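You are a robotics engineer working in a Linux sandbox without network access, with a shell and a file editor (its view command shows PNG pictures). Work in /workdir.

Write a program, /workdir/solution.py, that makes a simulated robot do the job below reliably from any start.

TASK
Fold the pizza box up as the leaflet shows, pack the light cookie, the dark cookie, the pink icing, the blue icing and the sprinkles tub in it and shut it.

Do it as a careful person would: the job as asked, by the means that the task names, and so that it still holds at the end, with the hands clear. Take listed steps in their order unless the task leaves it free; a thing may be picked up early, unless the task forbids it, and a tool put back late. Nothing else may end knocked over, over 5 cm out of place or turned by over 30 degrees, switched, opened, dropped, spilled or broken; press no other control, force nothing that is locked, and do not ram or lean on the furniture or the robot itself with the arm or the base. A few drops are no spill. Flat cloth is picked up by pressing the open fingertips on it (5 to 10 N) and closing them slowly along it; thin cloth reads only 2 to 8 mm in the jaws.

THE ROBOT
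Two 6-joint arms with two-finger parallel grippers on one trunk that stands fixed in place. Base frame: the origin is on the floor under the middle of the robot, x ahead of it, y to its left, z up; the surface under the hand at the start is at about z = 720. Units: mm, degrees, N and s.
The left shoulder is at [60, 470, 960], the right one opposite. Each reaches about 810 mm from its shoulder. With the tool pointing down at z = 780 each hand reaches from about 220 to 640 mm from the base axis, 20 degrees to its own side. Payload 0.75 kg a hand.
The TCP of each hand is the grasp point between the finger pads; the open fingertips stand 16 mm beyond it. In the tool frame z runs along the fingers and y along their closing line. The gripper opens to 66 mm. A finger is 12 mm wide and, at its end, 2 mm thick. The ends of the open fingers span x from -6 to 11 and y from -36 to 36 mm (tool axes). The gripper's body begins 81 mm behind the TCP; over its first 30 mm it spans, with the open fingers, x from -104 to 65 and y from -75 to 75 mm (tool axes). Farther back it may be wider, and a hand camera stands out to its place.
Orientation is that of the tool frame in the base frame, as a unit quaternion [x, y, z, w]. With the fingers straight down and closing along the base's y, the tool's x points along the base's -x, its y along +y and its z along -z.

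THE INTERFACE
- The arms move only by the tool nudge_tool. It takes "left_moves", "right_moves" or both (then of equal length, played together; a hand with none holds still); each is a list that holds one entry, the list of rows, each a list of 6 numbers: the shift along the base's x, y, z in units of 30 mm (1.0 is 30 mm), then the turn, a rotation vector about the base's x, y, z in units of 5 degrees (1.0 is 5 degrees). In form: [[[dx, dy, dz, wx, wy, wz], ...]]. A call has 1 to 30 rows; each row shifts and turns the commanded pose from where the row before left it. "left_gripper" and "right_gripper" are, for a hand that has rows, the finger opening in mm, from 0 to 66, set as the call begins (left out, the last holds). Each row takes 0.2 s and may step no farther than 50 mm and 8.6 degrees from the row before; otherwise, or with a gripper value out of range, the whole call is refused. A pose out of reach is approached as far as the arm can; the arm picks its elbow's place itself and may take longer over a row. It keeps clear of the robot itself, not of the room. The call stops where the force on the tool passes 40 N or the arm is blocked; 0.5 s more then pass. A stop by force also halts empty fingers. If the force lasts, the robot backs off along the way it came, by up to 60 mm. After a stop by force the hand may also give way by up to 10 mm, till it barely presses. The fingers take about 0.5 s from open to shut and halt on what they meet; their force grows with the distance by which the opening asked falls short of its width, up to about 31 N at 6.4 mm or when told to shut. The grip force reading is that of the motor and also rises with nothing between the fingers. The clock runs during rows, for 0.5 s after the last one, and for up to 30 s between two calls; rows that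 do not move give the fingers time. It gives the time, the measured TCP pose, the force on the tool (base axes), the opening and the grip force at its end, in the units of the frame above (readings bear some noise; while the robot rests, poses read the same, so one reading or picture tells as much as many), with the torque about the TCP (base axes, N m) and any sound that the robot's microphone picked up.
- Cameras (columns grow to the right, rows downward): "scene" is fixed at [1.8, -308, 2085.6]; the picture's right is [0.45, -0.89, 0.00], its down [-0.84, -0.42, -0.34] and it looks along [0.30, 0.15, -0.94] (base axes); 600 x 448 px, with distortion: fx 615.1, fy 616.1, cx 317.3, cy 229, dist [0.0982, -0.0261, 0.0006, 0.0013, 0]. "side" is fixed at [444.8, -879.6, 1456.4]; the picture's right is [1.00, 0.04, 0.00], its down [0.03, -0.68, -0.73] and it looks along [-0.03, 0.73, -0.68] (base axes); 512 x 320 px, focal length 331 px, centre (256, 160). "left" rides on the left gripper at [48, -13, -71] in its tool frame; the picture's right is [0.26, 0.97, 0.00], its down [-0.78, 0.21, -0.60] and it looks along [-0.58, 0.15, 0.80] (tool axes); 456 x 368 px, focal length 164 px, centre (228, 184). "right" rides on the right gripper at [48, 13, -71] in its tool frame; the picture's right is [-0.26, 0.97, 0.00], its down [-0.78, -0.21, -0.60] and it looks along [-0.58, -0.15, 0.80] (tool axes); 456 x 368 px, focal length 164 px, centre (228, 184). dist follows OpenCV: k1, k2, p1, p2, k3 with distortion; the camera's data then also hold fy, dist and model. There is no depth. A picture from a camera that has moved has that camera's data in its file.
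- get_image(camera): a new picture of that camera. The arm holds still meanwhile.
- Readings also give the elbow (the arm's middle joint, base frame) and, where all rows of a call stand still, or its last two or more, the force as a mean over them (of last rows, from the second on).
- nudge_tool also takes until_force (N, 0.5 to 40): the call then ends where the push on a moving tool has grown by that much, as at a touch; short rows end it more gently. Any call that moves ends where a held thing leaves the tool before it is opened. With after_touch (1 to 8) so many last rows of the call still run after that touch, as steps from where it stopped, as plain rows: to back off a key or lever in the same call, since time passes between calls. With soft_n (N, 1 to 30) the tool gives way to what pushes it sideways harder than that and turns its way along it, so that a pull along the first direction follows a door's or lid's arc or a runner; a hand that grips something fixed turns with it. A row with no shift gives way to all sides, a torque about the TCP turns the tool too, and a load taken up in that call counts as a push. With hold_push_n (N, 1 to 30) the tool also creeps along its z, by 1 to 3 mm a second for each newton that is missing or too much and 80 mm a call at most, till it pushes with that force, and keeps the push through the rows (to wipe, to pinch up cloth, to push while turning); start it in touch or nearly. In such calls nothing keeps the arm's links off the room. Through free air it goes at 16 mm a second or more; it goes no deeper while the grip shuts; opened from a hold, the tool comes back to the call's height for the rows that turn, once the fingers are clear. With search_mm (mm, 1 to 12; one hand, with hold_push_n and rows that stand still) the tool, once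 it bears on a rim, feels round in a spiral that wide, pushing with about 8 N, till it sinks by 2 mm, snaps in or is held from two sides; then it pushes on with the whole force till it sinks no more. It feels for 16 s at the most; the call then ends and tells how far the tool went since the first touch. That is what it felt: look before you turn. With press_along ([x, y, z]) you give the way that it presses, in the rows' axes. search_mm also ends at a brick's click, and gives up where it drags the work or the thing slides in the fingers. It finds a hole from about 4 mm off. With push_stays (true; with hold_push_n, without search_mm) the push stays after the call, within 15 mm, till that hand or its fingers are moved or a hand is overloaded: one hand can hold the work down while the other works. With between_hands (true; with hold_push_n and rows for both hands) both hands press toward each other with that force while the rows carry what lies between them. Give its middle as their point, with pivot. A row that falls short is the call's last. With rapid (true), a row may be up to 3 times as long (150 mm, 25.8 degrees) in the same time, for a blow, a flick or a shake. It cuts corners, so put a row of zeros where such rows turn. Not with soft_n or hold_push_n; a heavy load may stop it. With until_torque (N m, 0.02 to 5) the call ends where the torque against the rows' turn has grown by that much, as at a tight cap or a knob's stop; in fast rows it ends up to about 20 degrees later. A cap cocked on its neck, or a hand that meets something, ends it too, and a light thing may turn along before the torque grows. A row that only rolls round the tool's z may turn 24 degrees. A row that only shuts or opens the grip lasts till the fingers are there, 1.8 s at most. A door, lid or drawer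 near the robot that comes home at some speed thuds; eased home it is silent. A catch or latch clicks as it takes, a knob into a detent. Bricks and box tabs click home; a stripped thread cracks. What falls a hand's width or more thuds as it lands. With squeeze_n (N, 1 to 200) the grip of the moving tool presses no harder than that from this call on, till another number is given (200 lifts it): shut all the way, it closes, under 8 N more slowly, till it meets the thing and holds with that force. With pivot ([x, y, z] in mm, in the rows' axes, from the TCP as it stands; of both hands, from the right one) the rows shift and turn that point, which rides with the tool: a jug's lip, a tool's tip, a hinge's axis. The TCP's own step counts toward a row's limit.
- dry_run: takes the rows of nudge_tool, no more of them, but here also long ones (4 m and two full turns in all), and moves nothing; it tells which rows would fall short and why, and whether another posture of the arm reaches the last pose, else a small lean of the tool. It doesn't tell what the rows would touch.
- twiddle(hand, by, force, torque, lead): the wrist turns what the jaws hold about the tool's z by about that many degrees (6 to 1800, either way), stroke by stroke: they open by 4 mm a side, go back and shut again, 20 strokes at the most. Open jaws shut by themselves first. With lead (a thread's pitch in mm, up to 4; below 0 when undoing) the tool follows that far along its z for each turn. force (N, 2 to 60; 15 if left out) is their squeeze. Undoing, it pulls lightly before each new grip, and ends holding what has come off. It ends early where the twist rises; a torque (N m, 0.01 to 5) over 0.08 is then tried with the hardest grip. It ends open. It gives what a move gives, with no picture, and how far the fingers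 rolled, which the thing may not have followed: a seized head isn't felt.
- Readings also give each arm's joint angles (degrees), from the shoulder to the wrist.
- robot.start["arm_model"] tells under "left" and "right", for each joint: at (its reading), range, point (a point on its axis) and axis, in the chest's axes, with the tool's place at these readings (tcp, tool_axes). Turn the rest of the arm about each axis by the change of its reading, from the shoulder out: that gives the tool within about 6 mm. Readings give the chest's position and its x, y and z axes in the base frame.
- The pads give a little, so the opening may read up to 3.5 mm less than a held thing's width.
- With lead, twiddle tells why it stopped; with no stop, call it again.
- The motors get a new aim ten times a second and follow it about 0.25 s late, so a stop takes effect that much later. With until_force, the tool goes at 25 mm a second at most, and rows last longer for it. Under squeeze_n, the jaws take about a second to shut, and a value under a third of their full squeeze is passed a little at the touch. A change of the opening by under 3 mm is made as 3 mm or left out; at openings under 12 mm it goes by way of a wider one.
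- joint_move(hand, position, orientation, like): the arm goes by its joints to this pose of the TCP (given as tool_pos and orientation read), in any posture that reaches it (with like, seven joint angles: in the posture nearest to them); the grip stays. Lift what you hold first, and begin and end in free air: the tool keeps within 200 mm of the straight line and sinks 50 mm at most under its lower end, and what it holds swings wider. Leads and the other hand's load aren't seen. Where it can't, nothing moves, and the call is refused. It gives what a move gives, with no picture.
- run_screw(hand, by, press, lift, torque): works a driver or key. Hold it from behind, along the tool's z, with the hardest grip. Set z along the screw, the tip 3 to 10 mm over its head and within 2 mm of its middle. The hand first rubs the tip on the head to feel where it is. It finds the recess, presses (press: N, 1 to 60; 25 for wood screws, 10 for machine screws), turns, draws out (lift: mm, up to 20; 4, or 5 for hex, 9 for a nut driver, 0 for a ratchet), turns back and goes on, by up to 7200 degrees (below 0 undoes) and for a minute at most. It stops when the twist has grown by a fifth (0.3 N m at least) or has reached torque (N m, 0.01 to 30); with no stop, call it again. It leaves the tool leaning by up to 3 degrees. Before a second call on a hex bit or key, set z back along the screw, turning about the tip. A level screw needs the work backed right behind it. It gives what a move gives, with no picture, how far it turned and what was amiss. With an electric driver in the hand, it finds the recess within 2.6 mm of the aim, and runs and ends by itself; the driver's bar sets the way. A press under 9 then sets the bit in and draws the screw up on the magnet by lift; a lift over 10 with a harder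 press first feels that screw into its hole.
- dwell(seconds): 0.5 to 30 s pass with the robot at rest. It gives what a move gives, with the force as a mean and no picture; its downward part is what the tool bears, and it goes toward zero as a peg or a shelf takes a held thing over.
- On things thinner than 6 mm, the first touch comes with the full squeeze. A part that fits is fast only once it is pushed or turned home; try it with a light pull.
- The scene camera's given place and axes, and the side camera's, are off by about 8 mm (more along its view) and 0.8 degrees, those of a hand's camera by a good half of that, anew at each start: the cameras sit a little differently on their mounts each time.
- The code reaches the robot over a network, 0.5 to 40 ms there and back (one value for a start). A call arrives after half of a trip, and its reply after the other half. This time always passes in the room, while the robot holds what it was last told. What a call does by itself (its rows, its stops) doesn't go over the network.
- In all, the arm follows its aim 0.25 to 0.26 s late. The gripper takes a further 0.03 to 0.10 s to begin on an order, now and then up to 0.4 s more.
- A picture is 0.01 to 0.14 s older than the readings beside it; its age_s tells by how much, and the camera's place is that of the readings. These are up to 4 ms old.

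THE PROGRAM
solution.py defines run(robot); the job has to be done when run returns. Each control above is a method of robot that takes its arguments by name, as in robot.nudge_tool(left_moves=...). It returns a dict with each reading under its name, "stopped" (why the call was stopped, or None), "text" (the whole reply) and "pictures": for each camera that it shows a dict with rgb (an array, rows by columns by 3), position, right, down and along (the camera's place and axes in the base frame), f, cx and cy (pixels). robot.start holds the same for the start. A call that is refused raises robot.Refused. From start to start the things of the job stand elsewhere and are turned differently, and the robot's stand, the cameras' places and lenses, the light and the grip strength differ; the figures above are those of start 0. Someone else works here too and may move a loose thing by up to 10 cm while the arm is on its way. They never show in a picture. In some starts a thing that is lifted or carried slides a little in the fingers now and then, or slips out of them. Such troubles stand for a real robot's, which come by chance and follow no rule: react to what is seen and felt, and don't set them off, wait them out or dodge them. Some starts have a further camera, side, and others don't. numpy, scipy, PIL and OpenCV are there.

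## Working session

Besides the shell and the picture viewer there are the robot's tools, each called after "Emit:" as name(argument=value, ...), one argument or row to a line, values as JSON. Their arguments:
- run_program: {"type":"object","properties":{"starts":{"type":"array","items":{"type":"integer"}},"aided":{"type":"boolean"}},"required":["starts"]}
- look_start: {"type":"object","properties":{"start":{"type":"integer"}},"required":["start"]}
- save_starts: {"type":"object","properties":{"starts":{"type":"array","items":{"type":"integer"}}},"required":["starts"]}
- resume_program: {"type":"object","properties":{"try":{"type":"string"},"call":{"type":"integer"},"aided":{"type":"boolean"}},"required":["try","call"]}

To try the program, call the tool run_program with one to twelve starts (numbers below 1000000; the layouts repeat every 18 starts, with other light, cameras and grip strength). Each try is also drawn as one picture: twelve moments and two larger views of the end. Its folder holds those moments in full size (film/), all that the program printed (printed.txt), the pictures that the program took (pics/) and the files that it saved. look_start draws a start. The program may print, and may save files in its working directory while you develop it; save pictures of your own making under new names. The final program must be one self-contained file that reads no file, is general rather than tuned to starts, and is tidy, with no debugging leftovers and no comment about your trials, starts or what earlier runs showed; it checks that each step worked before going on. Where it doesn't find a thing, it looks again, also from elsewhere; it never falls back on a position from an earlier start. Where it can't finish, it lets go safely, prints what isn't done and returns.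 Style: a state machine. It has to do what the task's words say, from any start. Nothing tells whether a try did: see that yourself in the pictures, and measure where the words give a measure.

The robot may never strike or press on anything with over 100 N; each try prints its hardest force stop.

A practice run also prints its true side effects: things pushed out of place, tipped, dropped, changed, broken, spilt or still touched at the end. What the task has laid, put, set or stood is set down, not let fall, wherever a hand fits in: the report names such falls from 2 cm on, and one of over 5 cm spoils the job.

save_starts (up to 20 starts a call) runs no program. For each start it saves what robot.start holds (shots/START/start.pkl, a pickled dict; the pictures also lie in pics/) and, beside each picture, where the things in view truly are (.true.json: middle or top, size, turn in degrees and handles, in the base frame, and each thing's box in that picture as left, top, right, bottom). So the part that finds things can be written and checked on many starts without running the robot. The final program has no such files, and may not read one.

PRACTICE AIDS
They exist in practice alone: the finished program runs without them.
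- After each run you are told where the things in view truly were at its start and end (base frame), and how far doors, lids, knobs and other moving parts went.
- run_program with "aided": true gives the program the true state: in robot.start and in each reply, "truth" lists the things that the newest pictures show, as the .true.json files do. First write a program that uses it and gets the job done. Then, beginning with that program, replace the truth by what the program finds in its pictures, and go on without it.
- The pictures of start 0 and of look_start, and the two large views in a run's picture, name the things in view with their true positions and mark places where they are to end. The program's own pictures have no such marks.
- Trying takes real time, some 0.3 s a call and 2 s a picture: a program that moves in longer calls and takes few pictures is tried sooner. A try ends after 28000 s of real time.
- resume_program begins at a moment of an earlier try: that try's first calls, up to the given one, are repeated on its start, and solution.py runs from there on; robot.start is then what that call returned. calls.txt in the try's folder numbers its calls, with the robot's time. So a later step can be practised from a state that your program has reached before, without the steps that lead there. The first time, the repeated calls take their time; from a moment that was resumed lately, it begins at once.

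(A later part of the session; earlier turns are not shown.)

Emit:
run_program(
  starts=[174,175,176,177,178,179,192,193,194,195,196,197],
)

```text
start 174: the program ran to its end; ended at 1507 s after 966 calls; force stops 0; side effects: none; picture: runs/103_start174/film.png
truly, at the start (base frame, mm): pizza box middle [442.0, -243.0, 721.0], turned 148.0 degrees; light cookie middle [392.0, 157.0, 732.0], turned -100.0 degrees; pizza box inside top [441.0, -245.0, 723.0], turned 148.0 degrees; dark cookie middle [390.0, 80.0, 732.0], turned -80.0 degrees; pink icing middle [478.0, 141.0, 735.0], turned -100.0 degrees; blue icing middle [474.0, 65.0, 735.0], turned -100.0 degrees; sprinkles tub middle [553.0, 89.0, 735.0], turned -100.0 degrees; teal party tray middle [466.0, 105.0, 725.0], turned -100.0 degrees; pizza box right side middle [344.0, -182.0, 721.0], turned to 0.0 degrees (shut 90.0, open 0.0); pizza box right front ear middle [409.0, -78.0, 721.0], turned to -0.0 degrees (shut 90.0, open 0.0); pizza box front wall middle [506.0, -141.0, 721.0], turned to -0.0 degrees (shut 90.0, open 0.0); pizza box right back ear middle [280.0, -284.0, 721.0], turned to 0.0 degrees (shut 90.0, open 0.0); pizza box wall top middle [521.0, -118.0, 721.0], turned to -0.0 degrees (shut 90.0, open 0.0); pizza box back wall middle [378.0, -346.0, 721.0], turned to -0.0 degrees (shut 90.0, open 0.0); pizza box inner wall middle [535.0, -95.0, 721.0], turned to 0.0 degrees (shut 90.0, open 0.0); pizza box left side middle [540.0, -305.0, 721.0], turned to 0.0 degrees (shut 90.0, open 0.0)
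truly, at the end (base frame, mm): pizza box middle [365.0, -156.0, 721.0], turned -176.0 degrees; light cookie middle [332.0, -197.0, 731.0], turned -104.0 degrees; pizza box inside top [365.0, -158.0, 723.0], turned -176.0 degrees; dark cookie middle [327.0, -119.0, 731.0], turned -35.0 degrees; pink icing middle [413.0, -206.0, 734.0], turned -158.0 degrees; blue icing middle [396.0, -154.0, 734.0], turned -70.0 degrees; sprinkles tub middle [408.0, -107.0, 734.0], turned 95.0 degrees; teal party tray middle [469.0, 105.0, 725.0], turned -100.0 degrees; lighting board middle [585.0, 615.0, 767.0], turned -180.0 degrees
truly, parts that move: pizza box right side turns from 90 (shut) to 0 (open) degrees: 0 at the start, 0 to 145.1 on the way, 90.2 at the end; pizza box right front ear turns from 90 (shut) to 0 (open) degrees: -0 at the start, -20.5 to 152.1 on the way, 89.6 at the end; pizza box front wall turns from 90 (shut) to 0 (open) degrees: -0 at the start, -3.1 to 90.6 on the way, 89.5 at the end; pizza box right back ear turns from 90 (shut) to 0 (open) degrees: 0 at the start, -20.9 to 151.2 on the way, 89.9 at the end; pizza box wall top turns from 90 (shut) to 0 (open) degrees: -0 at the start, -0 to 97.7 on the way, 80.8 at the end; pizza box back wall turns from 90 (shut) to 0 (open) degrees: -0 at the start, -2.2 to 90.5 on the way, 89.4 at the end; pizza box inner wall turns from 90 (shut) to 0 (open) degrees: 0 at the start, 0 to 106.4 on the way, 98.3 at the end; pizza box left side turns from 90 (shut) to 0 (open) degrees: 0 at the start, 0 to 145.7 on the way, 89.4 at the end
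packing: the light cookie has been moved

start 175: the program ran to its end; ended at 1414 s after 896 calls; force stops 0; side effects: none; picture: runs/103_start175/film.png
truly, at the start (base frame, mm): pizza box middle [358.0, -161.0, 721.0], turned -180.0 degrees; light cookie middle [331.0, 255.0, 732.0], turned -92.0 degrees; pizza box inside top [358.0, -163.0, 723.0], turned -180.0 degrees; dark cookie middle [341.0, 179.0, 732.0], turned -72.0 degrees; pink icing middle [418.0, 253.0, 735.0], turned -92.0 degrees; blue icing middle [426.0, 176.0, 735.0], turned -92.0 degrees; sprinkles tub middle [500.0, 212.0, 735.0], turned -92.0 degrees; pizza box front wall middle [358.0, -40.0, 721.0], turned to -0.0 degrees (shut 90.0, open 0.0); pizza box wall top middle [358.0, -13.0, 721.0], turned to -0.0 degrees (shut 90.0, open 0.0); pizza box inner wall middle [358.0, 14.0, 721.0], turned to 0.0 degrees (shut 90.0, open 0.0); pizza box right front ear middle [242.0, -39.0, 721.0], turned to -0.0 degrees (shut 90.0, open 0.0); pizza box left front ear middle [473.0, -38.0, 721.0], turned to -0.0 degrees (shut 90.0, open 0.0); pizza box right side middle [243.0, -162.0, 721.0], turned to 0.0 degrees (shut 90.0, open 0.0); teal party tray middle [412.0, 215.0, 725.0], turned -92.0 degrees; pizza box left side middle [474.0, -161.0, 721.0], turned to 0.0 degrees (shut 90.0, open 0.0); pizza box back wall middle [359.0, -282.0, 721.0], turned to -0.0 degrees (shut 90.0, open 0.0)
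truly, at the end (base frame, mm): pizza box middle [370.0, -158.0, 721.0], turned -177.0 degrees; light cookie middle [336.0, -200.0, 731.0], turned -171.0 degrees; pizza box inside top [370.0, -160.0, 723.0], turned -177.0 degrees; dark cookie middle [331.0, -110.0, 731.0], turned 15.0 degrees; pink icing middle [421.0, -209.0, 734.0], turned 177.0 degrees; blue icing middle [402.0, -160.0, 734.0], turned -137.0 degrees; sprinkles tub middle [415.0, -111.0, 734.0], turned -153.0 degrees; teal party tray middle [418.0, 209.0, 725.0], turned -91.0 degrees
truly, parts that move: pizza box front wall turns from 90 (shut) to 0 (open) degrees: -0 at the start, -3.4 to 90.6 on the way, 89.4 at the end; pizza box wall top turns from 90 (shut) to 0 (open) degrees: -0 at the start, -0 to 97.8 on the way, 83.2 at the end; pizza box inner wall turns from 90 (shut) to 0 (open) degrees: 0 at the start, 0 to 108.9 on the way, 95.9 at the end; pizza box right front ear turns from 90 (shut) to 0 (open) degrees: -0 at the start, -18.4 to 151.1 on the way, 89.6 at the end; pizza box left front ear turns from 90 (shut) to 0 (open) degrees: -0 at the start, -20.7 to 152.4 on the way, 89.6 at the end; pizza box right side turns from 90 (shut) to 0 (open) degrees: 0 at the start, 0 to 144.4 on the way, 90.9 at the end; pizza box left side turns from 90 (shut) to 0 (open) degrees: 0 at the start, 0 to 145.2 on the way, 90.1 at the end; pizza box back wall turns from 90 (shut) to 0 (open) degrees: -0 at the start, -2.2 to 90.5 on the way, 87.5 at the end
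packing: the left hand has lost its hold

start 176: the program ran to its end; ended at 1431 s after 906 calls; force stops 0; side effects: none; picture: runs/103_start176/film.png
truly, at the start (base frame, mm): pizza box middle [443.0, -315.0, 721.0], turned -171.0 degrees; light cookie middle [367.0, 118.0, 732.0], turned -105.0 degrees; pizza box inside top [444.0, -317.0, 723.0], turned -171.0 degrees; dark cookie middle [360.0, 41.0, 732.0], turned -85.0 degrees; pink icing middle [452.0, 96.0, 735.0], turned -105.0 degrees; blue icing middle [442.0, 20.0, 735.0], turned -105.0 degrees; sprinkles tub middle [522.0, 38.0, 735.0], turned -105.0 degrees; pizza box right front ear middle [310.0, -213.0, 721.0], turned to -0.0 degrees (shut 90.0, open 0.0); pizza box front wall middle [424.0, -196.0, 721.0], turned to -0.0 degrees (shut 90.0, open 0.0); pizza box wall top middle [420.0, -169.0, 721.0], turned to -0.0 degrees (shut 90.0, open 0.0); pizza box inner wall middle [416.0, -143.0, 721.0], turned to 0.0 degrees (shut 90.0, open 0.0); pizza box right side middle [329.0, -334.0, 721.0], turned to 0.0 degrees (shut 90.0, open 0.0); pizza box left front ear middle [538.0, -176.0, 721.0], turned to -0.0 degrees (shut 90.0, open 0.0); pizza box left side middle [558.0, -297.0, 721.0], turned to 0.0 degrees (shut 90.0, open 0.0); pizza box right back ear middle [348.0, -452.0, 721.0], turned to 0.0 degrees (shut 90.0, open 0.0); pizza box back wall middle [462.0, -435.0, 721.0], turned to -0.0 degrees (shut 90.0, open 0.0)
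truly, at the end (base frame, mm): pizza box middle [373.0, -168.0, 721.0], turned -176.0 degrees; light cookie middle [346.0, -207.0, 731.0], turned -163.0 degrees; pizza box inside top [373.0, -170.0, 723.0], turned -176.0 degrees; dark cookie middle [335.0, -129.0, 731.0], turned -24.0 degrees; pink icing middle [424.0, -213.0, 734.0], turned 165.0 degrees; blue icing middle [403.0, -165.0, 734.0], turned 165.0 degrees; sprinkles tub middle [414.0, -108.0, 734.0], turned -60.0 degrees; lighting board middle [585.0, 565.0, 767.0], turned -180.0 degrees; teal party tray middle [442.0, 67.0, 725.0], turned -105.0 degrees
truly, parts that move: pizza box right front ear turns from 90 (shut) to 0 (open) degrees: -0 at the start, -20.5 to 151.7 on the way, 89.6 at the end; pizza box front wall turns from 90 (shut) to 0 (open) degrees: -0 at the start, -4 to 90.6 on the way, 89.5 at the end; pizza box wall top turns from 90 (shut) to 0 (open) degrees: -0 at the start, -0 to 97.9 on the way, 80.3 at the end; pizza box inner wall turns from 90 (shut) to 0 (open) degrees: 0 at the start, 0 to 108.6 on the way, 98.7 at the end; pizza box right side turns from 90 (shut) to 0 (open) degrees: 0 at the start, 0 to 145 on the way, 91.5 at the end; pizza box left front ear turns from 90 (shut) to 0 (open) degrees: -0 at the start, -18.1 to 152.9 on the way, 89.6 at the end; pizza box left side turns from 90 (shut) to 0 (open) degrees: 0 at the start, 0 to 144.2 on the way, 89.4 at the end; pizza box right back ear turns from 90 (shut) to 0 (open) degrees: 0 at the start, -20.9 to 150.2 on the way, 89.6 at the end

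start 177: the program ran to its end; ended at 1362 s after 846 calls; force stops 0; side effects: none; picture: runs/103_start177/film.png
truly, at the start (base frame, mm): pizza box middle [383.0, -336.0, 721.0], turned 171.0 degrees; light cookie middle [342.0, 52.0, 732.0], turned -100.0 degrees; pizza box inside top [382.0, -337.0, 723.0], turned 171.0 degrees; dark cookie middle [341.0, -25.0, 732.0], turned -80.0 degrees; pink icing middle [427.0, 37.0, 735.0], turned -100.0 degrees; blue icing middle [425.0, -39.0, 735.0], turned -100.0 degrees; sprinkles tub middle [503.0, -14.0, 735.0], turned -100.0 degrees; pizza box left side middle [497.0, -353.0, 721.0], turned to 0.0 degrees (shut 90.0, open 0.0); pizza box back wall middle [364.0, -455.0, 721.0], turned to -0.0 degrees (shut 90.0, open 0.0); pizza box left back ear middle [478.0, -472.0, 721.0], turned to 0.0 degrees (shut 90.0, open 0.0); teal party tray middle [416.0, 1.0, 725.0], turned -100.0 degrees; pizza box front wall middle [401.0, -216.0, 721.0], turned to -0.0 degrees (shut 90.0, open 0.0); pizza box left front ear middle [516.0, -233.0, 721.0], turned to -0.0 degrees (shut 90.0, open 0.0); pizza box right side middle [268.0, -318.0, 721.0], turned to 0.0 degrees (shut 90.0, open 0.0); pizza box wall top middle [406.0, -189.0, 721.0], turned to -0.0 degrees (shut 90.0, open 0.0); pizza box right back ear middle [250.0, -436.0, 721.0], turned to 0.0 degrees (shut 90.0, open 0.0)
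truly, at the end (base frame, mm): pizza box middle [376.0, -207.0, 721.0], turned -177.0 degrees; light cookie middle [345.0, -248.0, 731.0], turned -23.0 degrees; pizza box inside top [377.0, -208.0, 723.0], turned -177.0 degrees; dark cookie middle [339.0, -178.0, 731.0], turned -168.0 degrees; pink icing middle [433.0, -257.0, 734.0], turned 171.0 degrees; blue icing middle [411.0, -208.0, 734.0], turned 170.0 degrees; sprinkles tub middle [419.0, -150.0, 734.0], turned -55.0 degrees; lighting board middle [585.0, 515.0, 767.0], turned -180.0 degrees; pizza box back wall middle [382.0, -304.0, 746.0], turned to 87.5 degrees (shut 90.0, open 0.0); teal party tray middle [418.0, 3.0, 725.0], turned -100.0 degrees; pizza box left back ear middle [446.0, -296.0, 746.0], turned to 89.5 degrees (shut 90.0, open 0.0); pizza box right back ear middle [317.0, -304.0, 746.0], turned to 89.4 degrees (shut 90.0, open 0.0)
truly, parts that move: pizza box left side turns from 90 (shut) to 0 (open) degrees: 0 at the start, 0 to 144.7 on the way, 89.6 at the end; pizza box back wall turns from 90 (shut) to 0 (open) degrees: -0 at the start, -2.4 to 90.5 on the way, 87.5 at the end; pizza box left back ear turns from 90 (shut) to 0 (open) degrees: 0 at the start, -19.7 to 149.5 on the way, 89.5 at the end; pizza box front wall turns from 90 (shut) to 0 (open) degrees: -0 at the start, -4.1 to 90.7 on the way, 89.4 at the end; pizza box left front ear turns from 90 (shut) to 0 (open) degrees: -0 at the start, -19.3 to 151.3 on the way, 89.6 at the end; pizza box right side turns from 90 (shut) to 0 (open) degrees: 0 at the start, -0.1 to 144.1 on the way, 89.6 at the end; pizza box wall top turns from 90 (shut) to 0 (open) degrees: -0 at the start, -0 to 97.9 on the way, 83.8 at the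 end; pizza box right back ear turns from 90 (shut) to 0 (open) degrees: 0 at the start, -18.3 to 150.9 on the way, 89.4 at the end

start 178: the program ran to its end; ended at 1408 s after 865 calls; force stops 0; side effects: none; picture: runs/103_start178/film.png
truly, at the start (base frame, mm): pizza box middle [308.0, -262.0, 721.0], turned 158.0 degrees; light cookie middle [281.0, 150.0, 732.0], turned -94.0 degrees; pizza box inside top [307.0, -264.0, 723.0], turned 158.0 degrees; dark cookie middle [288.0, 73.0, 732.0], turned -74.0 degrees; pink icing middle [368.0, 144.0, 735.0], turned -94.0 degrees; blue icing middle [372.0, 67.0, 735.0], turned -94.0 degrees; sprinkles tub middle [448.0, 100.0, 735.0], turned -94.0 degrees; teal party tray middle [360.0, 106.0, 725.0], turned -94.0 degrees; pizza box front wall middle [352.0, -150.0, 721.0], turned to -0.0 degrees (shut 90.0, open 0.0); pizza box wall top middle [362.0, -125.0, 721.0], turned to -0.0 degrees (shut 90.0, open 0.0); pizza box left side middle [415.0, -305.0, 721.0], turned to 0.0 degrees (shut 90.0, open 0.0); pizza box left front ear middle [460.0, -191.0, 721.0], turned to -0.0 degrees (shut 90.0, open 0.0); pizza box inner wall middle [372.0, -100.0, 721.0], turned to -0.0 degrees (shut 90.0, open 0.0); pizza box right side middle [200.0, -220.0, 721.0], turned to 0.0 degrees (shut 90.0, open 0.0); pizza box right front ear middle [245.0, -106.0, 721.0], turned to -0.0 degrees (shut 90.0, open 0.0); pizza box back wall middle [263.0, -375.0, 721.0], turned to -0.0 degrees (shut 90.0, open 0.0)
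truly, at the end (base frame, mm): pizza box middle [373.0, -148.0, 721.0], turned -177.0 degrees; light cookie middle [337.0, -184.0, 731.0], turned -79.0 degrees; pizza box inside top [373.0, -149.0, 723.0], turned -177.0 degrees; dark cookie middle [338.0, -114.0, 731.0], turned -58.0 degrees; pink icing middle [425.0, -199.0, 734.0], turned 176.0 degrees; blue icing middle [406.0, -150.0, 734.0], turned 175.0 degrees; sprinkles tub middle [414.0, -96.0, 734.0], turned -64.0 degrees; teal party tray middle [359.0, 106.0, 725.0], turned -94.0 degrees; lighting board middle [535.0, 615.0, 767.0], turned -180.0 degrees
truly, parts that move: pizza box front wall turns from 90 (shut) to 0 (open) degrees: -0 at the start, -3.5 to 90.6 on the way, 89.4 at the end; pizza box wall top turns from 90 (shut) to 0 (open) degrees: -0 at the start, -0 to 97.9 on the way, 85.9 at the end; pizza box left side turns from 90 (shut) to 0 (open) degrees: 0 at the start, 0 to 144.8 on the way, 89.4 at the end; pizza box left front ear turns from 90 (shut) to 0 (open) degrees: -0 at the start, -19.8 to 150.7 on the way, 89.6 at the end; pizza box inner wall turns from 90 (shut) to 0 (open) degrees: -0 at the start, -0 to 106.6 on the way, 93.2 at the end; pizza box right side turns from 90 (shut) to 0 (open) degrees: 0 at the start, 0 to 145.3 on the way, 90.4 at the end; pizza box right front ear turns from 90 (shut) to 0 (open) degrees: -0 at the start, -21.3 to 151.6 on the way, 89.6 at the end; pizza box back wall turns from 90 (shut) to 0 (open) degrees: -0 at the start, -2.4 to 90.5 on the way, 89.7 at the end

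start 179: the program ran to its end; ended at 1598 s after 1010 calls; force stops 0; side effects: none; picture: runs/103_start179/film.png
truly, at the start (base frame, mm): pizza box middle [302.0, -185.0, 721.0], turned -177.0 degrees; light cookie middle [352.0, 228.0, 732.0], turned -108.0 degrees; pizza box inside top [302.0, -187.0, 723.0], turned -177.0 degrees; dark cookie middle [341.0, 152.0, 732.0], turned -88.0 degrees; pink icing middle [435.0, 202.0, 735.0], turned -108.0 degrees; blue icing middle [422.0, 126.0, 735.0], turned -108.0 degrees; sprinkles tub middle [503.0, 140.0, 735.0], turned -108.0 degrees; teal party tray middle [419.0, 167.0, 725.0], turned -108.0 degrees; pizza box front wall middle [295.0, -65.0, 721.0], turned to -0.0 degrees (shut 90.0, open 0.0); pizza box wall top middle [294.0, -37.0, 721.0], turned to -0.0 degrees (shut 90.0, open 0.0); pizza box left front ear middle [410.0, -57.0, 721.0], turned to -0.0 degrees (shut 90.0, open 0.0); pizza box left side middle [417.0, -179.0, 721.0], turned to 0.0 degrees (shut 90.0, open 0.0); pizza box inner wall middle [292.0, -10.0, 721.0], turned to 0.0 degrees (shut 90.0, open 0.0); pizza box right front ear middle [180.0, -70.0, 721.0], turned to -0.0 degrees (shut 90.0, open 0.0); pizza box right side middle [186.0, -192.0, 721.0], turned to 0.0 degrees (shut 90.0, open 0.0); pizza box back wall middle [309.0, -306.0, 721.0], turned to -0.0 degrees (shut 90.0, open 0.0)
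truly, at the end (base frame, mm): pizza box middle [372.0, -153.0, 721.0], turned -177.0 degrees; light cookie middle [334.0, -200.0, 731.0], turned 99.0 degrees; pizza box inside top [372.0, -155.0, 723.0], turned -177.0 degrees; dark cookie middle [337.0, -121.0, 731.0], turned -154.0 degrees; pink icing middle [422.0, -209.0, 734.0], turned -178.0 degrees; blue icing middle [405.0, -158.0, 734.0], turned -43.0 degrees; sprinkles tub middle [423.0, -111.0, 734.0], turned -133.0 degrees; teal party tray middle [424.0, 161.0, 725.0], turned -108.0 degrees; lighting board middle [535.0, 665.0, 767.0], turned -180.0 degrees
truly, parts that move: pizza box front wall turns from 90 (shut) to 0 (open) degrees: -0 at the start, -3.2 to 90.7 on the way, 89.4 at the end; pizza box wall top turns from 90 (shut) to 0 (open) degrees: -0 at the start, -0 to 97.9 on the way, 84.9 at the end; pizza box left front ear turns from 90 (shut) to 0 (open) degrees: -0 at the start, -19.8 to 150.7 on the way, 89.6 at the end; pizza box left side turns from 90 (shut) to 0 (open) degrees: 0 at the start, 0 to 144.8 on the way, 89.8 at the end; pizza box inner wall turns from 90 (shut) to 0 (open) degrees: 0 at the start, 0 to 107.3 on the way, 94.2 at the end; pizza box right front ear turns from 90 (shut) to 0 (open) degrees: -0 at the start, -17.8 to 153 on the way, 89.6 at the end; pizza box right side turns from 90 (shut) to 0 (open) degrees: 0 at the start, 0 to 142.5 on the way, 89.9 at the end; pizza box back wall turns from 90 (shut) to 0 (open) degrees: -0 at the start, -2.2 to 90.5 on the way, 87.5 at the end
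packing: the left hand has lost its hold
packing: the dark cookie has been moved

start 192: the program ran to its end; ended at 1527 s after 945 calls; force stops 0; side effects: none; picture: runs/103_start192/film.png
truly, at the start (base frame, mm): pizza box middle [442.0, -243.0, 721.0], turned 148.0 degrees; light cookie middle [392.0, 157.0, 732.0], turned -100.0 degrees; pizza box inside top [441.0, -245.0, 723.0], turned 148.0 degrees; dark cookie middle [390.0, 80.0, 732.0], turned -80.0 degrees; pink icing middle [478.0, 141.0, 735.0], turned -100.0 degrees; blue icing middle [474.0, 65.0, 735.0], turned -100.0 degrees; sprinkles tub middle [553.0, 89.0, 735.0], turned -100.0 degrees; teal party tray middle [466.0, 105.0, 725.0], turned -100.0 degrees; pizza box right front ear middle [409.0, -78.0, 721.0], turned to -0.0 degrees (shut 90.0, open 0.0); pizza box right side middle [344.0, -182.0, 721.0], turned to 0.0 degrees (shut 90.0, open 0.0); pizza box right back ear middle [280.0, -284.0, 721.0], turned to 0.0 degrees (shut 90.0, open 0.0); pizza box front wall middle [506.0, -141.0, 721.0], turned to -0.0 degrees (shut 90.0, open 0.0); pizza box inner wall middle [535.0, -95.0, 721.0], turned to 0.0 degrees (shut 90.0, open 0.0); pizza box back wall middle [378.0, -346.0, 721.0], turned to -0.0 degrees (shut 90.0, open 0.0); pizza box wall top middle [521.0, -118.0, 721.0], turned to -0.0 degrees (shut 90.0, open 0.0); pizza box left side middle [540.0, -305.0, 721.0], turned to 0.0 degrees (shut 90.0, open 0.0)
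truly, at the end (base frame, mm): pizza box middle [366.0, -155.0, 721.0], turned -177.0 degrees; light cookie middle [333.0, -198.0, 731.0], turned 74.0 degrees; pizza box inside top [367.0, -157.0, 723.0], turned -177.0 degrees; dark cookie middle [326.0, -120.0, 731.0], turned -33.0 degrees; pink icing middle [413.0, -204.0, 734.0], turned 141.0 degrees; blue icing middle [395.0, -156.0, 734.0], turned -70.0 degrees; sprinkles tub middle [410.0, -101.0, 734.0], turned 171.0 degrees; teal party tray middle [470.0, 107.0, 725.0], turned -100.0 degrees; lighting board middle [585.0, 615.0, 767.0], turned -180.0 degrees
truly, parts that move: pizza box right front ear turns from 90 (shut) to 0 (open) degrees: -0 at the start, -23.6 to 151.8 on the way, 89.6 at the end; pizza box right side turns from 90 (shut) to 0 (open) degrees: 0 at the start, 0 to 146.1 on the way, 89.9 at the end; pizza box right back ear turns from 90 (shut) to 0 (open) degrees: 0 at the start, -24.1 to 150.2 on the way, 89.6 at the end; pizza box front wall turns from 90 (shut) to 0 (open) degrees: -0 at the start, -3.6 to 90.6 on the way, 89.5 at the end; pizza box inner wall turns from 90 (shut) to 0 (open) degrees: 0 at the start, 0 to 105 on the way, 97.3 at the end; pizza box back wall turns from 90 (shut) to 0 (open) degrees: -0 at the start, -2.2 to 90.5 on the way, 89.5 at the end; pizza box wall top turns from 90 (shut) to 0 (open) degrees: -0 at the start, -0 to 97.9 on the way, 81.8 at the end; pizza box left side turns from 90 (shut) to 0 (open) degrees: 0 at the start, 0 to 145.4 on the way, 89.4 at the end

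start 193: the program ran to its end; ended at 1455 s after 895 calls; force stops 0; side effects: none; picture: runs/103_start193/film.png
truly, at the start (base frame, mm): pizza box middle [358.0, -161.0, 721.0], turned -180.0 degrees; light cookie middle [331.0, 255.0, 732.0], turned -92.0 degrees; pizza box inside top [358.0, -163.0, 723.0], turned -180.0 degrees; dark cookie middle [341.0, 179.0, 732.0], turned -72.0 degrees; pink icing middle [418.0, 253.0, 735.0], turned -92.0 degrees; blue icing middle [426.0, 176.0, 735.0], turned -92.0 degrees; sprinkles tub middle [500.0, 212.0, 735.0], turned -92.0 degrees; pizza box front wall middle [358.0, -40.0, 721.0], turned to -0.0 degrees (shut 90.0, open 0.0); teal party tray middle [412.0, 215.0, 725.0], turned -92.0 degrees; pizza box wall top middle [358.0, -13.0, 721.0], turned to -0.0 degrees (shut 90.0, open 0.0); pizza box inner wall middle [358.0, 14.0, 721.0], turned to 0.0 degrees (shut 90.0, open 0.0); pizza box right front ear middle [242.0, -39.0, 721.0], turned to -0.0 degrees (shut 90.0, open 0.0); pizza box left front ear middle [473.0, -38.0, 721.0], turned to -0.0 degrees (shut 90.0, open 0.0); pizza box right side middle [243.0, -162.0, 721.0], turned to 0.0 degrees (shut 90.0, open 0.0); pizza box left side middle [474.0, -161.0, 721.0], turned to 0.0 degrees (shut 90.0, open 0.0); pizza box back wall middle [359.0, -282.0, 721.0], turned to -0.0 degrees (shut 90.0, open 0.0)
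truly, at the end (base frame, mm): pizza box middle [374.0, -145.0, 721.0], turned -177.0 degrees; light cookie middle [341.0, -190.0, 731.0], turned -172.0 degrees; pizza box inside top [374.0, -146.0, 723.0], turned -177.0 degrees; dark cookie middle [334.0, -109.0, 731.0], turned 17.0 degrees; pink icing middle [423.0, -201.0, 734.0], turned 176.0 degrees; blue icing middle [408.0, -148.0, 734.0], turned -138.0 degrees; sprinkles tub middle [418.0, -105.0, 734.0], turned -155.0 degrees; teal party tray middle [417.0, 213.0, 725.0], turned -92.0 degrees; pizza box wall top middle [369.0, -51.0, 770.0], turned to 86.6 degrees (shut 90.0, open 0.0)
truly, parts that move: pizza box front wall turns from 90 (shut) to 0 (open) degrees: -0 at the start, -3.8 to 90.7 on the way, 89.4 at the end; pizza box wall top turns from 90 (shut) to 0 (open) degrees: -0 at the start, -0 to 98.4 on the way, 86.6 at the end; pizza box inner wall turns from 90 (shut) to 0 (open) degrees: 0 at the start, 0 to 109 on the way, 92.5 at the end; pizza box right front ear turns from 90 (shut) to 0 (open) degrees: -0 at the start, -19.2 to 151.4 on the way, 89.6 at the end; pizza box left front ear turns from 90 (shut) to 0 (open) degrees: -0 at the start, -20.1 to 150.6 on the way, 89.6 at the end; pizza box right side turns from 90 (shut) to 0 (open) degrees: 0 at the start, 0 to 144.6 on the way, 90 at the end; pizza box left side turns from 90 (shut) to 0 (open) degrees: 0 at the start, 0 to 145 on the way, 89.9 at the end; pizza box back wall turns from 90 (shut) to 0 (open) degrees: -0 at the start, -2.2 to 90.5 on the way, 87.5 at the end

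start 194: the program ran to its end; ended at 659 s after 251 calls; force stops 0; side effects: kit box on the floor; picture: runs/103_start194/film.png
truly, at the start (base frame, mm): pizza box middle [443.0, -315.0, 721.0], turned -171.0 degrees; light cookie middle [367.0, 118.0, 732.0], turned -105.0 degrees; pizza box inside top [444.0, -317.0, 723.0], turned -171.0 degrees; dark cookie middle [360.0, 41.0, 732.0], turned -85.0 degrees; pink icing middle [452.0, 96.0, 735.0], turned -105.0 degrees; blue icing middle [442.0, 20.0, 735.0], turned -105.0 degrees; sprinkles tub middle [522.0, 38.0, 735.0], turned -105.0 degrees; teal party tray middle [437.0, 60.0, 725.0], turned -105.0 degrees; pizza box right front ear middle [310.0, -213.0, 721.0], turned to -0.0 degrees (shut 90.0, open 0.0); pizza box front wall middle [424.0, -196.0, 721.0], turned to -0.0 degrees (shut 90.0, open 0.0); pizza box wall top middle [420.0, -169.0, 721.0], turned to -0.0 degrees (shut 90.0, open 0.0); pizza box inner wall middle [416.0, -143.0, 721.0], turned to 0.0 degrees (shut 90.0, open 0.0); pizza box right side middle [329.0, -334.0, 721.0], turned to 0.0 degrees (shut 90.0, open 0.0); pizza box left front ear middle [538.0, -176.0, 721.0], turned to -0.0 degrees (shut 90.0, open 0.0); pizza box left side middle [558.0, -297.0, 721.0], turned to 0.0 degrees (shut 90.0, open 0.0); pizza box right back ear middle [348.0, -452.0, 721.0], turned to 0.0 degrees (shut 90.0, open 0.0)
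truly, at the end (base frame, mm): pizza box middle [298.0, -627.0, 29.0], turned 43.0 degrees; light cookie middle [367.0, 118.0, 732.0], turned -105.0 degrees; dark cookie middle [360.0, 41.0, 732.0], turned -85.0 degrees; pink icing middle [452.0, 96.0, 735.0], turned -105.0 degrees; blue icing middle [442.0, 20.0, 735.0], turned -105.0 degrees; sprinkles tub middle [522.0, 38.0, 735.0], turned -105.0 degrees; lighting board middle [585.0, 565.0, 767.0], turned -180.0 degrees; teal party tray middle [437.0, 60.0, 725.0], turned -105.0 degrees
truly, parts that move: pizza box right front ear turns from 90 (shut) to 0 (open) degrees: -0 at the start, -4.5 to 0.1 on the way, -4.5 at the end; pizza box front wall turns from 90 (shut) to 0 (open) degrees: -0 at the start, -3.7 to -0 on the way, -1.7 at the end; pizza box wall top turns from 90 (shut) to 0 (open) degrees: -0 at the start, -0 to 1.9 on the way, 1.3 at the end; pizza box inner wall turns from 90 (shut) to 0 (open) degrees: 0 at the start, 0 to 1.1 on the way, 1.1 at the end; pizza box right side turns from 90 (shut) to 0 (open) degrees: 0 at the start, 0 to 45.5 on the way, 13.1 at the end; pizza box left front ear turns from 90 (shut) to 0 (open) degrees: -0 at the start, -0 to -0 on the way, 0 at the end; pizza box left side turns from 90 (shut) to 0 (open) degrees: 0 at the start, 0 to 0 on the way, 0 at the end; pizza box right back ear turns from 90 (shut) to 0 (open) degrees: 0 at the start, 0 to 0 on the way, 0 at the end
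sides: the card is not to be seen as expected
sides: the card is not to be seen as expected
sides: the card is not to be seen as expected
sides: the card is not to be seen as expected
sides: the card is not to be seen as expected
sides: the card is not to be seen as expected
sides: the card is not to be seen as expected
sides: the card is not to be seen as expected
sides: the card is not to be seen as expected
sides: the card is not to be seen as expected
sides: the card is not to be seen as expected
sides: the card is not to be seen as expected
sides: the card is not to be seen as expected
sides: the card is not to be seen as expected
Not done: sides, ears, front_wall, back_wall, wings, flap, packing, lid

start 195: the program ran to its end; ended at 1402 s after 870 calls; force stops 0; side effects: none; picture: runs/103_start195/film.png
truly, at the start (base frame, mm): pizza box middle [383.0, -336.0, 721.0], turned 171.0 degrees; light cookie middle [342.0, 52.0, 732.0], turned -100.0 degrees; pizza box inside top [382.0, -337.0, 723.0], turned 171.0 degrees; dark cookie middle [341.0, -25.0, 732.0], turned -80.0 degrees; pink icing middle [427.0, 37.0, 735.0], turned -100.0 degrees; blue icing middle [425.0, -39.0, 735.0], turned -100.0 degrees; sprinkles tub middle [503.0, -14.0, 735.0], turned -100.0 degrees; pizza box front wall middle [401.0, -216.0, 721.0], turned to -0.0 degrees (shut 90.0, open 0.0); pizza box wall top middle [406.0, -189.0, 721.0], turned to -0.0 degrees (shut 90.0, open 0.0); pizza box inner wall middle [410.0, -163.0, 721.0], turned to 0.0 degrees (shut 90.0, open 0.0); pizza box left front ear middle [516.0, -233.0, 721.0], turned to -0.0 degrees (shut 90.0, open 0.0); pizza box right front ear middle [287.0, -197.0, 721.0],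 turned to -0.0 degrees (shut 90.0, open 0.0); pizza box left side middle [497.0, -353.0, 721.0], turned to 0.0 degrees (shut 90.0, open 0.0); pizza box right side middle [268.0, -318.0, 721.0], turned to 0.0 degrees (shut 90.0, open 0.0); teal party tray middle [416.0, 1.0, 725.0], turned -100.0 degrees; pizza box back wall middle [364.0, -455.0, 721.0], turned to -0.0 degrees (shut 90.0, open 0.0)
truly, at the end (base frame, mm): pizza box middle [371.0, -209.0, 721.0], turned -176.0 degrees; light cookie middle [338.0, -246.0, 731.0], turned -43.0 degrees; pizza box inside top [371.0, -211.0, 723.0], turned -176.0 degrees; dark cookie middle [333.0, -178.0, 731.0], turned -172.0 degrees; pink icing middle [413.0, -254.0, 734.0], turned -59.0 degrees; blue icing middle [419.0, -152.0, 734.0], turned -79.0 degrees; sprinkles tub middle [390.0, -198.0, 734.0], turned -53.0 degrees; lighting board middle [585.0, 515.0, 767.0], turned -180.0 degrees; pizza box back wall middle [378.0, -306.0, 746.0], turned to 87.5 degrees (shut 90.0, open 0.0); teal party tray middle [419.0, 3.0, 725.0], turned -99.0 degrees; pizza box left back ear middle [442.0, -298.0, 746.0], turned to 89.4 degrees (shut 90.0, open 0.0); pizza box right back ear middle [313.0, -306.0, 746.0], turned to 89.4 degrees (shut 90.0, open 0.0)
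truly, parts that move: pizza box front wall turns from 90 (shut) to 0 (open) degrees: -0 at the start, -3 to 90.6 on the way, 89.4 at the end; pizza box wall top turns from 90 (shut) to 0 (open) degrees: -0 at the start, -0 to 98.4 on the way, 87.2 at the end; pizza box inner wall turns from 90 (shut) to 0 (open) degrees: 0 at the start, 0 to 108.9 on the way, 91.9 at the end; pizza box left front ear turns from 90 (shut) to 0 (open) degrees: -0 at the start, -19.8 to 151.8 on the way, 89.6 at the end; pizza box right front ear turns from 90 (shut) to 0 (open) degrees: -0 at the start, -20.3 to 152.2 on the way, 89.6 at the end; pizza box left side turns from 90 (shut) to 0 (open) degrees: 0 at the start, 0 to 144.8 on the way, 89.6 at the end; pizza box right side turns from 90 (shut) to 0 (open) degrees: 0 at the start, 0 to 144.9 on the way, 89.8 at the end; pizza box back wall turns from 90 (shut) to 0 (open) degrees: -0 at the start, -2.2 to 90.5 on the way, 87.5 at the end

start 196: the program ran to its end; ended at 1409 s after 861 calls; force stops 0; side effects: none; picture: runs/103_start196/film.png
truly, at the start (base frame, mm): pizza box middle [307.0, -263.0, 721.0], turned 158.0 degrees; light cookie middle [281.0, 150.0, 732.0], turned -94.0 degrees; pizza box inside top [307.0, -264.0, 723.0], turned 158.0 degrees; dark cookie middle [288.0, 73.0, 732.0], turned -74.0 degrees; pink icing middle [368.0, 144.0, 735.0], turned -94.0 degrees; blue icing middle [372.0, 67.0, 735.0], turned -94.0 degrees; sprinkles tub middle [448.0, 100.0, 735.0], turned -94.0 degrees; pizza box left side middle [415.0, -305.0, 721.0], turned to 0.0 degrees (shut 90.0, open 0.0); pizza box left front ear middle [460.0, -191.0, 721.0], turned to -0.0 degrees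 (shut 90.0, open 0.0); pizza box front wall middle [352.0, -150.0, 721.0], turned to -0.0 degrees (shut 90.0, open 0.0); pizza box wall top middle [362.0, -125.0, 721.0], turned to -0.0 degrees (shut 90.0, open 0.0); pizza box inner wall middle [372.0, -100.0, 721.0], turned to -0.0 degrees (shut 90.0, open 0.0); pizza box left back ear middle [371.0, -417.0, 721.0], turned to 0.0 degrees (shut 90.0, open 0.0); pizza box back wall middle [263.0, -375.0, 721.0], turned to -0.0 degrees (shut 90.0, open 0.0); teal party tray middle [360.0, 106.0, 725.0], turned -94.0 degrees; pizza box right side middle [200.0, -220.0, 721.0], turned to 0.0 degrees (shut 90.0, open 0.0)
truly, at the end (base frame, mm): pizza box middle [374.0, -151.0, 721.0], turned -176.0 degrees; light cookie middle [341.0, -194.0, 731.0], turned -78.0 degrees; pizza box inside top [374.0, -153.0, 723.0], turned -176.0 degrees; dark cookie middle [334.0, -117.0, 731.0], turned -57.0 degrees; pink icing middle [429.0, -197.0, 734.0], turned 178.0 degrees; blue icing middle [406.0, -150.0, 734.0], turned 178.0 degrees; sprinkles tub middle [414.0, -97.0, 734.0], turned -64.0 degrees; teal party tray middle [359.0, 105.0, 725.0], turned -94.0 degrees; lighting board middle [535.0, 615.0, 767.0], turned -180.0 degrees
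truly, parts that move: pizza box left side turns from 90 (shut) to 0 (open) degrees: 0 at the start, 0 to 144.6 on the way, 89.4 at the end; pizza box left front ear turns from 90 (shut) to 0 (open) degrees: -0 at the start, -19.1 to 151 on the way, 89.6 at the end; pizza box front wall turns from 90 (shut) to 0 (open) degrees: -0 at the start, -3.3 to 90.6 on the way, 89.5 at the end; pizza box wall top turns from 90 (shut) to 0 (open) degrees: -0 at the start, -0 to 98.1 on the way, 82.2 at the end; pizza box inner wall turns from 90 (shut) to 0 (open) degrees: -0 at the start, -0 to 108.9 on the way, 96.9 at the end; pizza box left back ear turns from 90 (shut) to 0 (open) degrees: 0 at the start, -19.5 to 150 on the way, 89.6 at the end; pizza box back wall turns from 90 (shut) to 0 (open) degrees: -0 at the start, -2.2 to 90.5 on the way, 89.8 at the end; pizza box right side turns from 90 (shut) to 0 (open) degrees: 0 at the start, 0 to 145 on the way, 90.6 at the end

start 197: the program ran to its end; ended at 1576 s after 969 calls; force stops 0; side effects: none; picture: runs/103_start197/film.png
truly, at the start (base frame, mm): pizza box middle [302.0, -185.0, 721.0], turned -177.0 degrees; light cookie middle [352.0, 228.0, 732.0], turned -108.0 degrees; pizza box inside top [302.0, -187.0, 723.0], turned -177.0 degrees; dark cookie middle [341.0, 152.0, 732.0], turned -88.0 degrees; pink icing middle [435.0, 202.0, 735.0], turned -108.0 degrees; blue icing middle [422.0, 126.0, 735.0], turned -108.0 degrees; sprinkles tub middle [503.0, 140.0, 735.0], turned -108.0 degrees; teal party tray middle [419.0, 167.0, 725.0], turned -108.0 degrees; pizza box inner wall middle [292.0, -10.0, 721.0], turned to 0.0 degrees (shut 90.0, open 0.0); pizza box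 wall top middle [294.0, -37.0, 721.0], turned to -0.0 degrees (shut 90.0, open 0.0); pizza box left front ear middle [410.0, -56.0, 721.0], turned to -0.0 degrees (shut 90.0, open 0.0); pizza box front wall middle [295.0, -65.0, 721.0], turned to -0.0 degrees (shut 90.0, open 0.0); pizza box left side middle [417.0, -179.0, 721.0], turned to 0.0 degrees (shut 90.0, open 0.0); pizza box right front ear middle [180.0, -69.0, 721.0], turned to -0.0 degrees (shut 90.0, open 0.0); pizza box right side middle [186.0, -192.0, 721.0], turned to 0.0 degrees (shut 90.0, open 0.0); pizza box back wall middle [309.0, -306.0, 721.0], turned to -0.0 degrees (shut 90.0, open 0.0)
truly, at the end (base frame, mm): pizza box middle [375.0, -142.0, 721.0], turned -178.0 degrees; light cookie middle [338.0, -191.0, 731.0], turned 97.0 degrees; pizza box inside top [375.0, -143.0, 723.0], turned -178.0 degrees; dark cookie middle [340.0, -113.0, 731.0], turned -175.0 degrees; pink icing middle [427.0, -195.0, 734.0], turned 179.0 degrees; blue icing middle [405.0, -149.0, 734.0], turned -46.0 degrees; sprinkles tub middle [424.0, -98.0, 734.0], turned -136.0 degrees; teal party tray middle [424.0, 163.0, 725.0], turned -108.0 degrees; lighting board middle [535.0, 665.0, 767.0], turned -180.0 degrees; pizza box wall top middle [371.0, -48.0, 770.0], turned to 84.2 degrees (shut 90.0, open 0.0)
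truly, parts that move: pizza box inner wall turns from 90 (shut) to 0 (open) degrees: 0 at the start, 0 to 108 on the way, 94.9 at the end; pizza box wall top turns from 90 (shut) to 0 (open) degrees: -0 at the start, -0 to 97.7 on the way, 84.2 at the end; pizza box left front ear turns from 90 (shut) to 0 (open) degrees: -0 at the start, -19.4 to 151.5 on the way, 89.6 at the end; pizza box front wall turns from 90 (shut) to 0 (open) degrees: -0 at the start, -3.2 to 90.7 on the way, 89.4 at the end; pizza box left side turns from 90 (shut) to 0 (open) degrees: 0 at the start, 0 to 144.7 on the way, 89.5 at the end; pizza box right front ear turns from 90 (shut) to 0 (open) degrees: -0 at the start, -20.2 to 151.9 on the way, 89.6 at the end; pizza box right side turns from 90 (shut) to 0 (open) degrees: 0 at the start, 0 to 145 on the way, 89.6 at the end; pizza box back wall turns from 90 (shut) to 0 (open) degrees: -0 at the start, -2.5 to 90.5 on the way, 88.1 at the end
```

View /workdir/runs/103_start194/film.png

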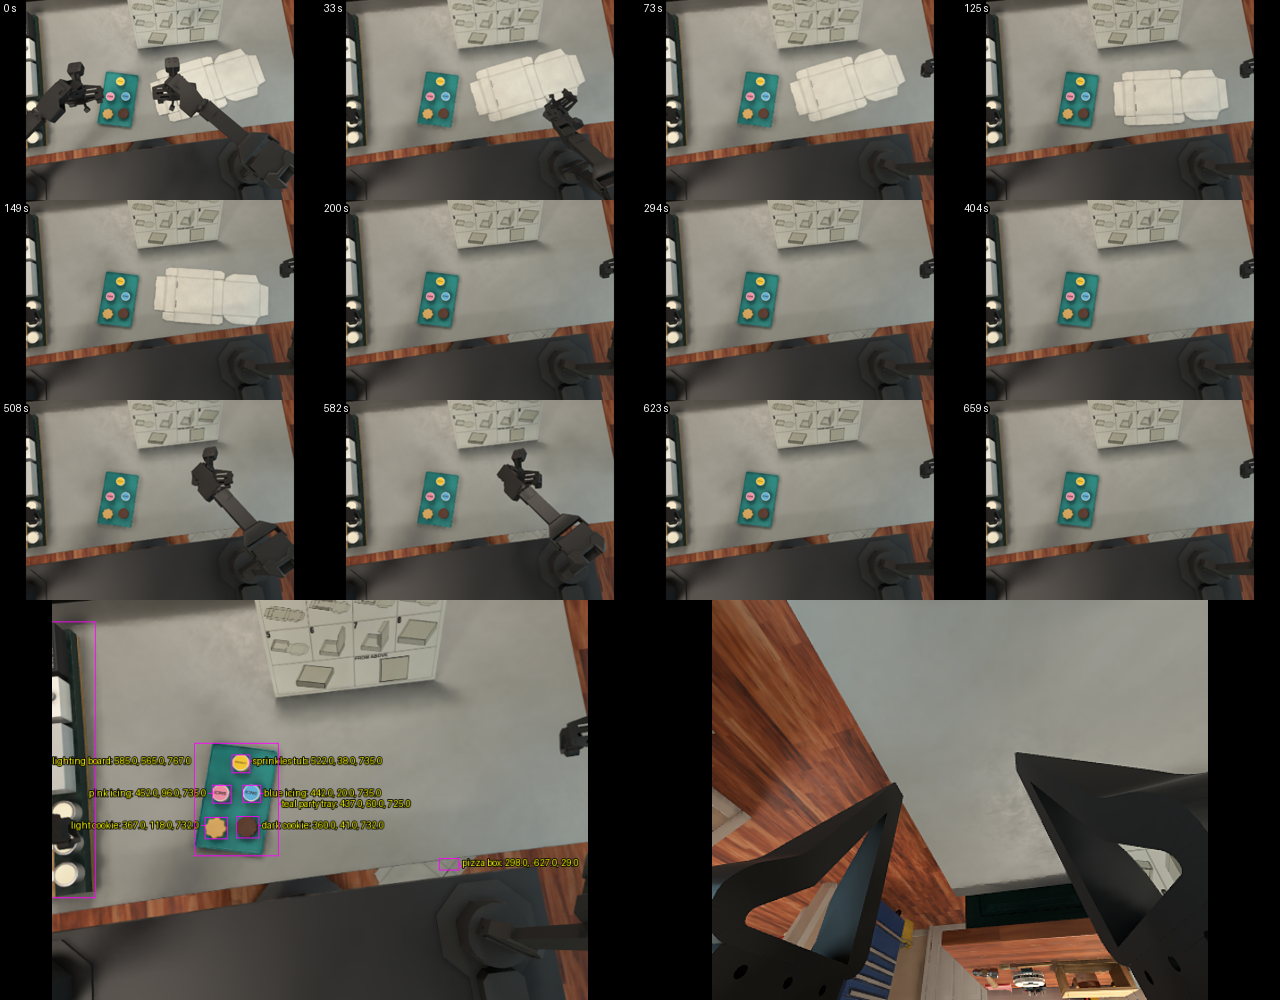

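```bash
cd /workdir && wc -l src/*.py && ls runs/103_start194/pics | grep png | tr '\n' ' '; echo; cut -c1-200 runs/103_start194/calls.txt | sed -n 1,5p; cut -c1-160 runs/103_start194/calls.txt | sed -n 100,170p
```

```text
   77 src/a_geometry.py
  240 src/b_arm.py
  182 src/c_card.py
  297 src/d_vision.py
   67 src/d_with_things.py
  163 src/e_bench.py
  439 src/f_folding.py
  294 src/g_packing.py
  174 src/h_states.py
 1933 total
000_left.png 000_right.png 000_scene.png 000_side.png 003_scene.png 007_right.png 010_right.png 013_right.png 017_right.png 020_right.png 024_right.png 028_right.png 031_right.png 035_right.png 038_right.png 042_right.png 045_right.png 049_right.png 054_left.png 057_left.png 060_left.png 064_left.png 067_left.png 070_left.png 074_left.png 077_left.png 080_left.png 083_scene.png 100_scene.png 103_scene.png 111_scene.png 114_scene.png 122_scene.png 125_scene.png 133_scene.png 136_scene.png 162_right.png 166_right.png 168_scene.png 172_right.png 175_right.png 177_scene.png 181_right.png 184_right.png 186_scene.png 190_right.png 193_right.png 195_scene.png 199_right.png 202_right.png 204_scene.png 208_right.png 211_right.png 213_scene.png 217_right.png 220_right.png 222_scene.png 226_right.png 229_right.png 231_scene.png 235_right.png 238_right.png 240_scene.png 244_right.png 247_right.png 249_scene.png 253_right.png 256_right.png 258_scene.png 262_right.png 265_right.png 267_scene.png 271_right.png 274_right.png 276_scene.png 279_right.png 283_right.png 285_scene.png 
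1 1.6 s joint_move
2 3.7 s joint_move
3 3.7 s get_image
4 8.3 s joint_move
5 9.0 s nudge_tool
100 130.3 s nudge_tool
101 131.0 s nudge_tool
102 131.7 s nudge_tool
103 133.5 s nudge_tool
104 135.0 s nudge_tool
105 136.6 s joint_move
106 136.6 s get_image
107 138.0 s nudge_tool
108 140.1 s joint_move
109 140.1 s get_image
110 142.5 s nudge_tool
111 143.2 s nudge_tool
112 144.0 s nudge_tool
113 145.5 s nudge_tool
114 147.1 s nudge_tool
115 149.0 s joint_move
116 149.0 s get_image
117 150.4 s nudge_tool
118 152.8 s joint_move
119 152.8 s get_image
120 154.8 s nudge_tool
121 155.6 s nudge_tool
122 156.3 s nudge_tool
123 157.1 s nudge_tool
124 157.8 s nudge_tool
125 164.0 s nudge_tool
126 165.1 s nudge_tool
127 166.3 s nudge_tool
128 168.4 s nudge_tool
129 169.6 s nudge_tool
130 171.3 s nudge_tool
131 172.4 s nudge_tool
132 173.2 s nudge_tool
133 174.6 s nudge_tool
134 178.3 s nudge_tool
135 186.9 s dwell
136 187.8 s nudge_tool
137 188.9 s nudge_tool
138 191.9 s nudge_tool
139 193.4 s nudge_tool
140 195.2 s joint_move
141 196.1 s nudge_tool
142 196.1 s get_image
143 198.0 s joint_move
144 198.7 s nudge_tool
145 198.8 s get_image
146 200.3 s joint_move
147 200.3 s get_image
148 216.1 s joint_move
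149 216.8 s nudge_tool
150 216.8 s get_image
151 218.7 s joint_move
152 219.4 s nudge_tool
153 219.5 s get_image
154 220.9 s joint_move
155 220.9 s get_image
156 252.8 s joint_move
157 253.6 s nudge_tool
158 253.6 s get_image
159 255.4 s joint_move
160 256.1 s nudge_tool
161 256.2 s get_image
162 257.3 s joint_move
163 257.3 s get_image
164 289.2 s joint_move
165 289.9 s nudge_tool
166 289.9 s get_image
167 291.9 s joint_move
168 292.7 s nudge_tool
169 292.7 s get_image
170 294.0 s joint_move
```

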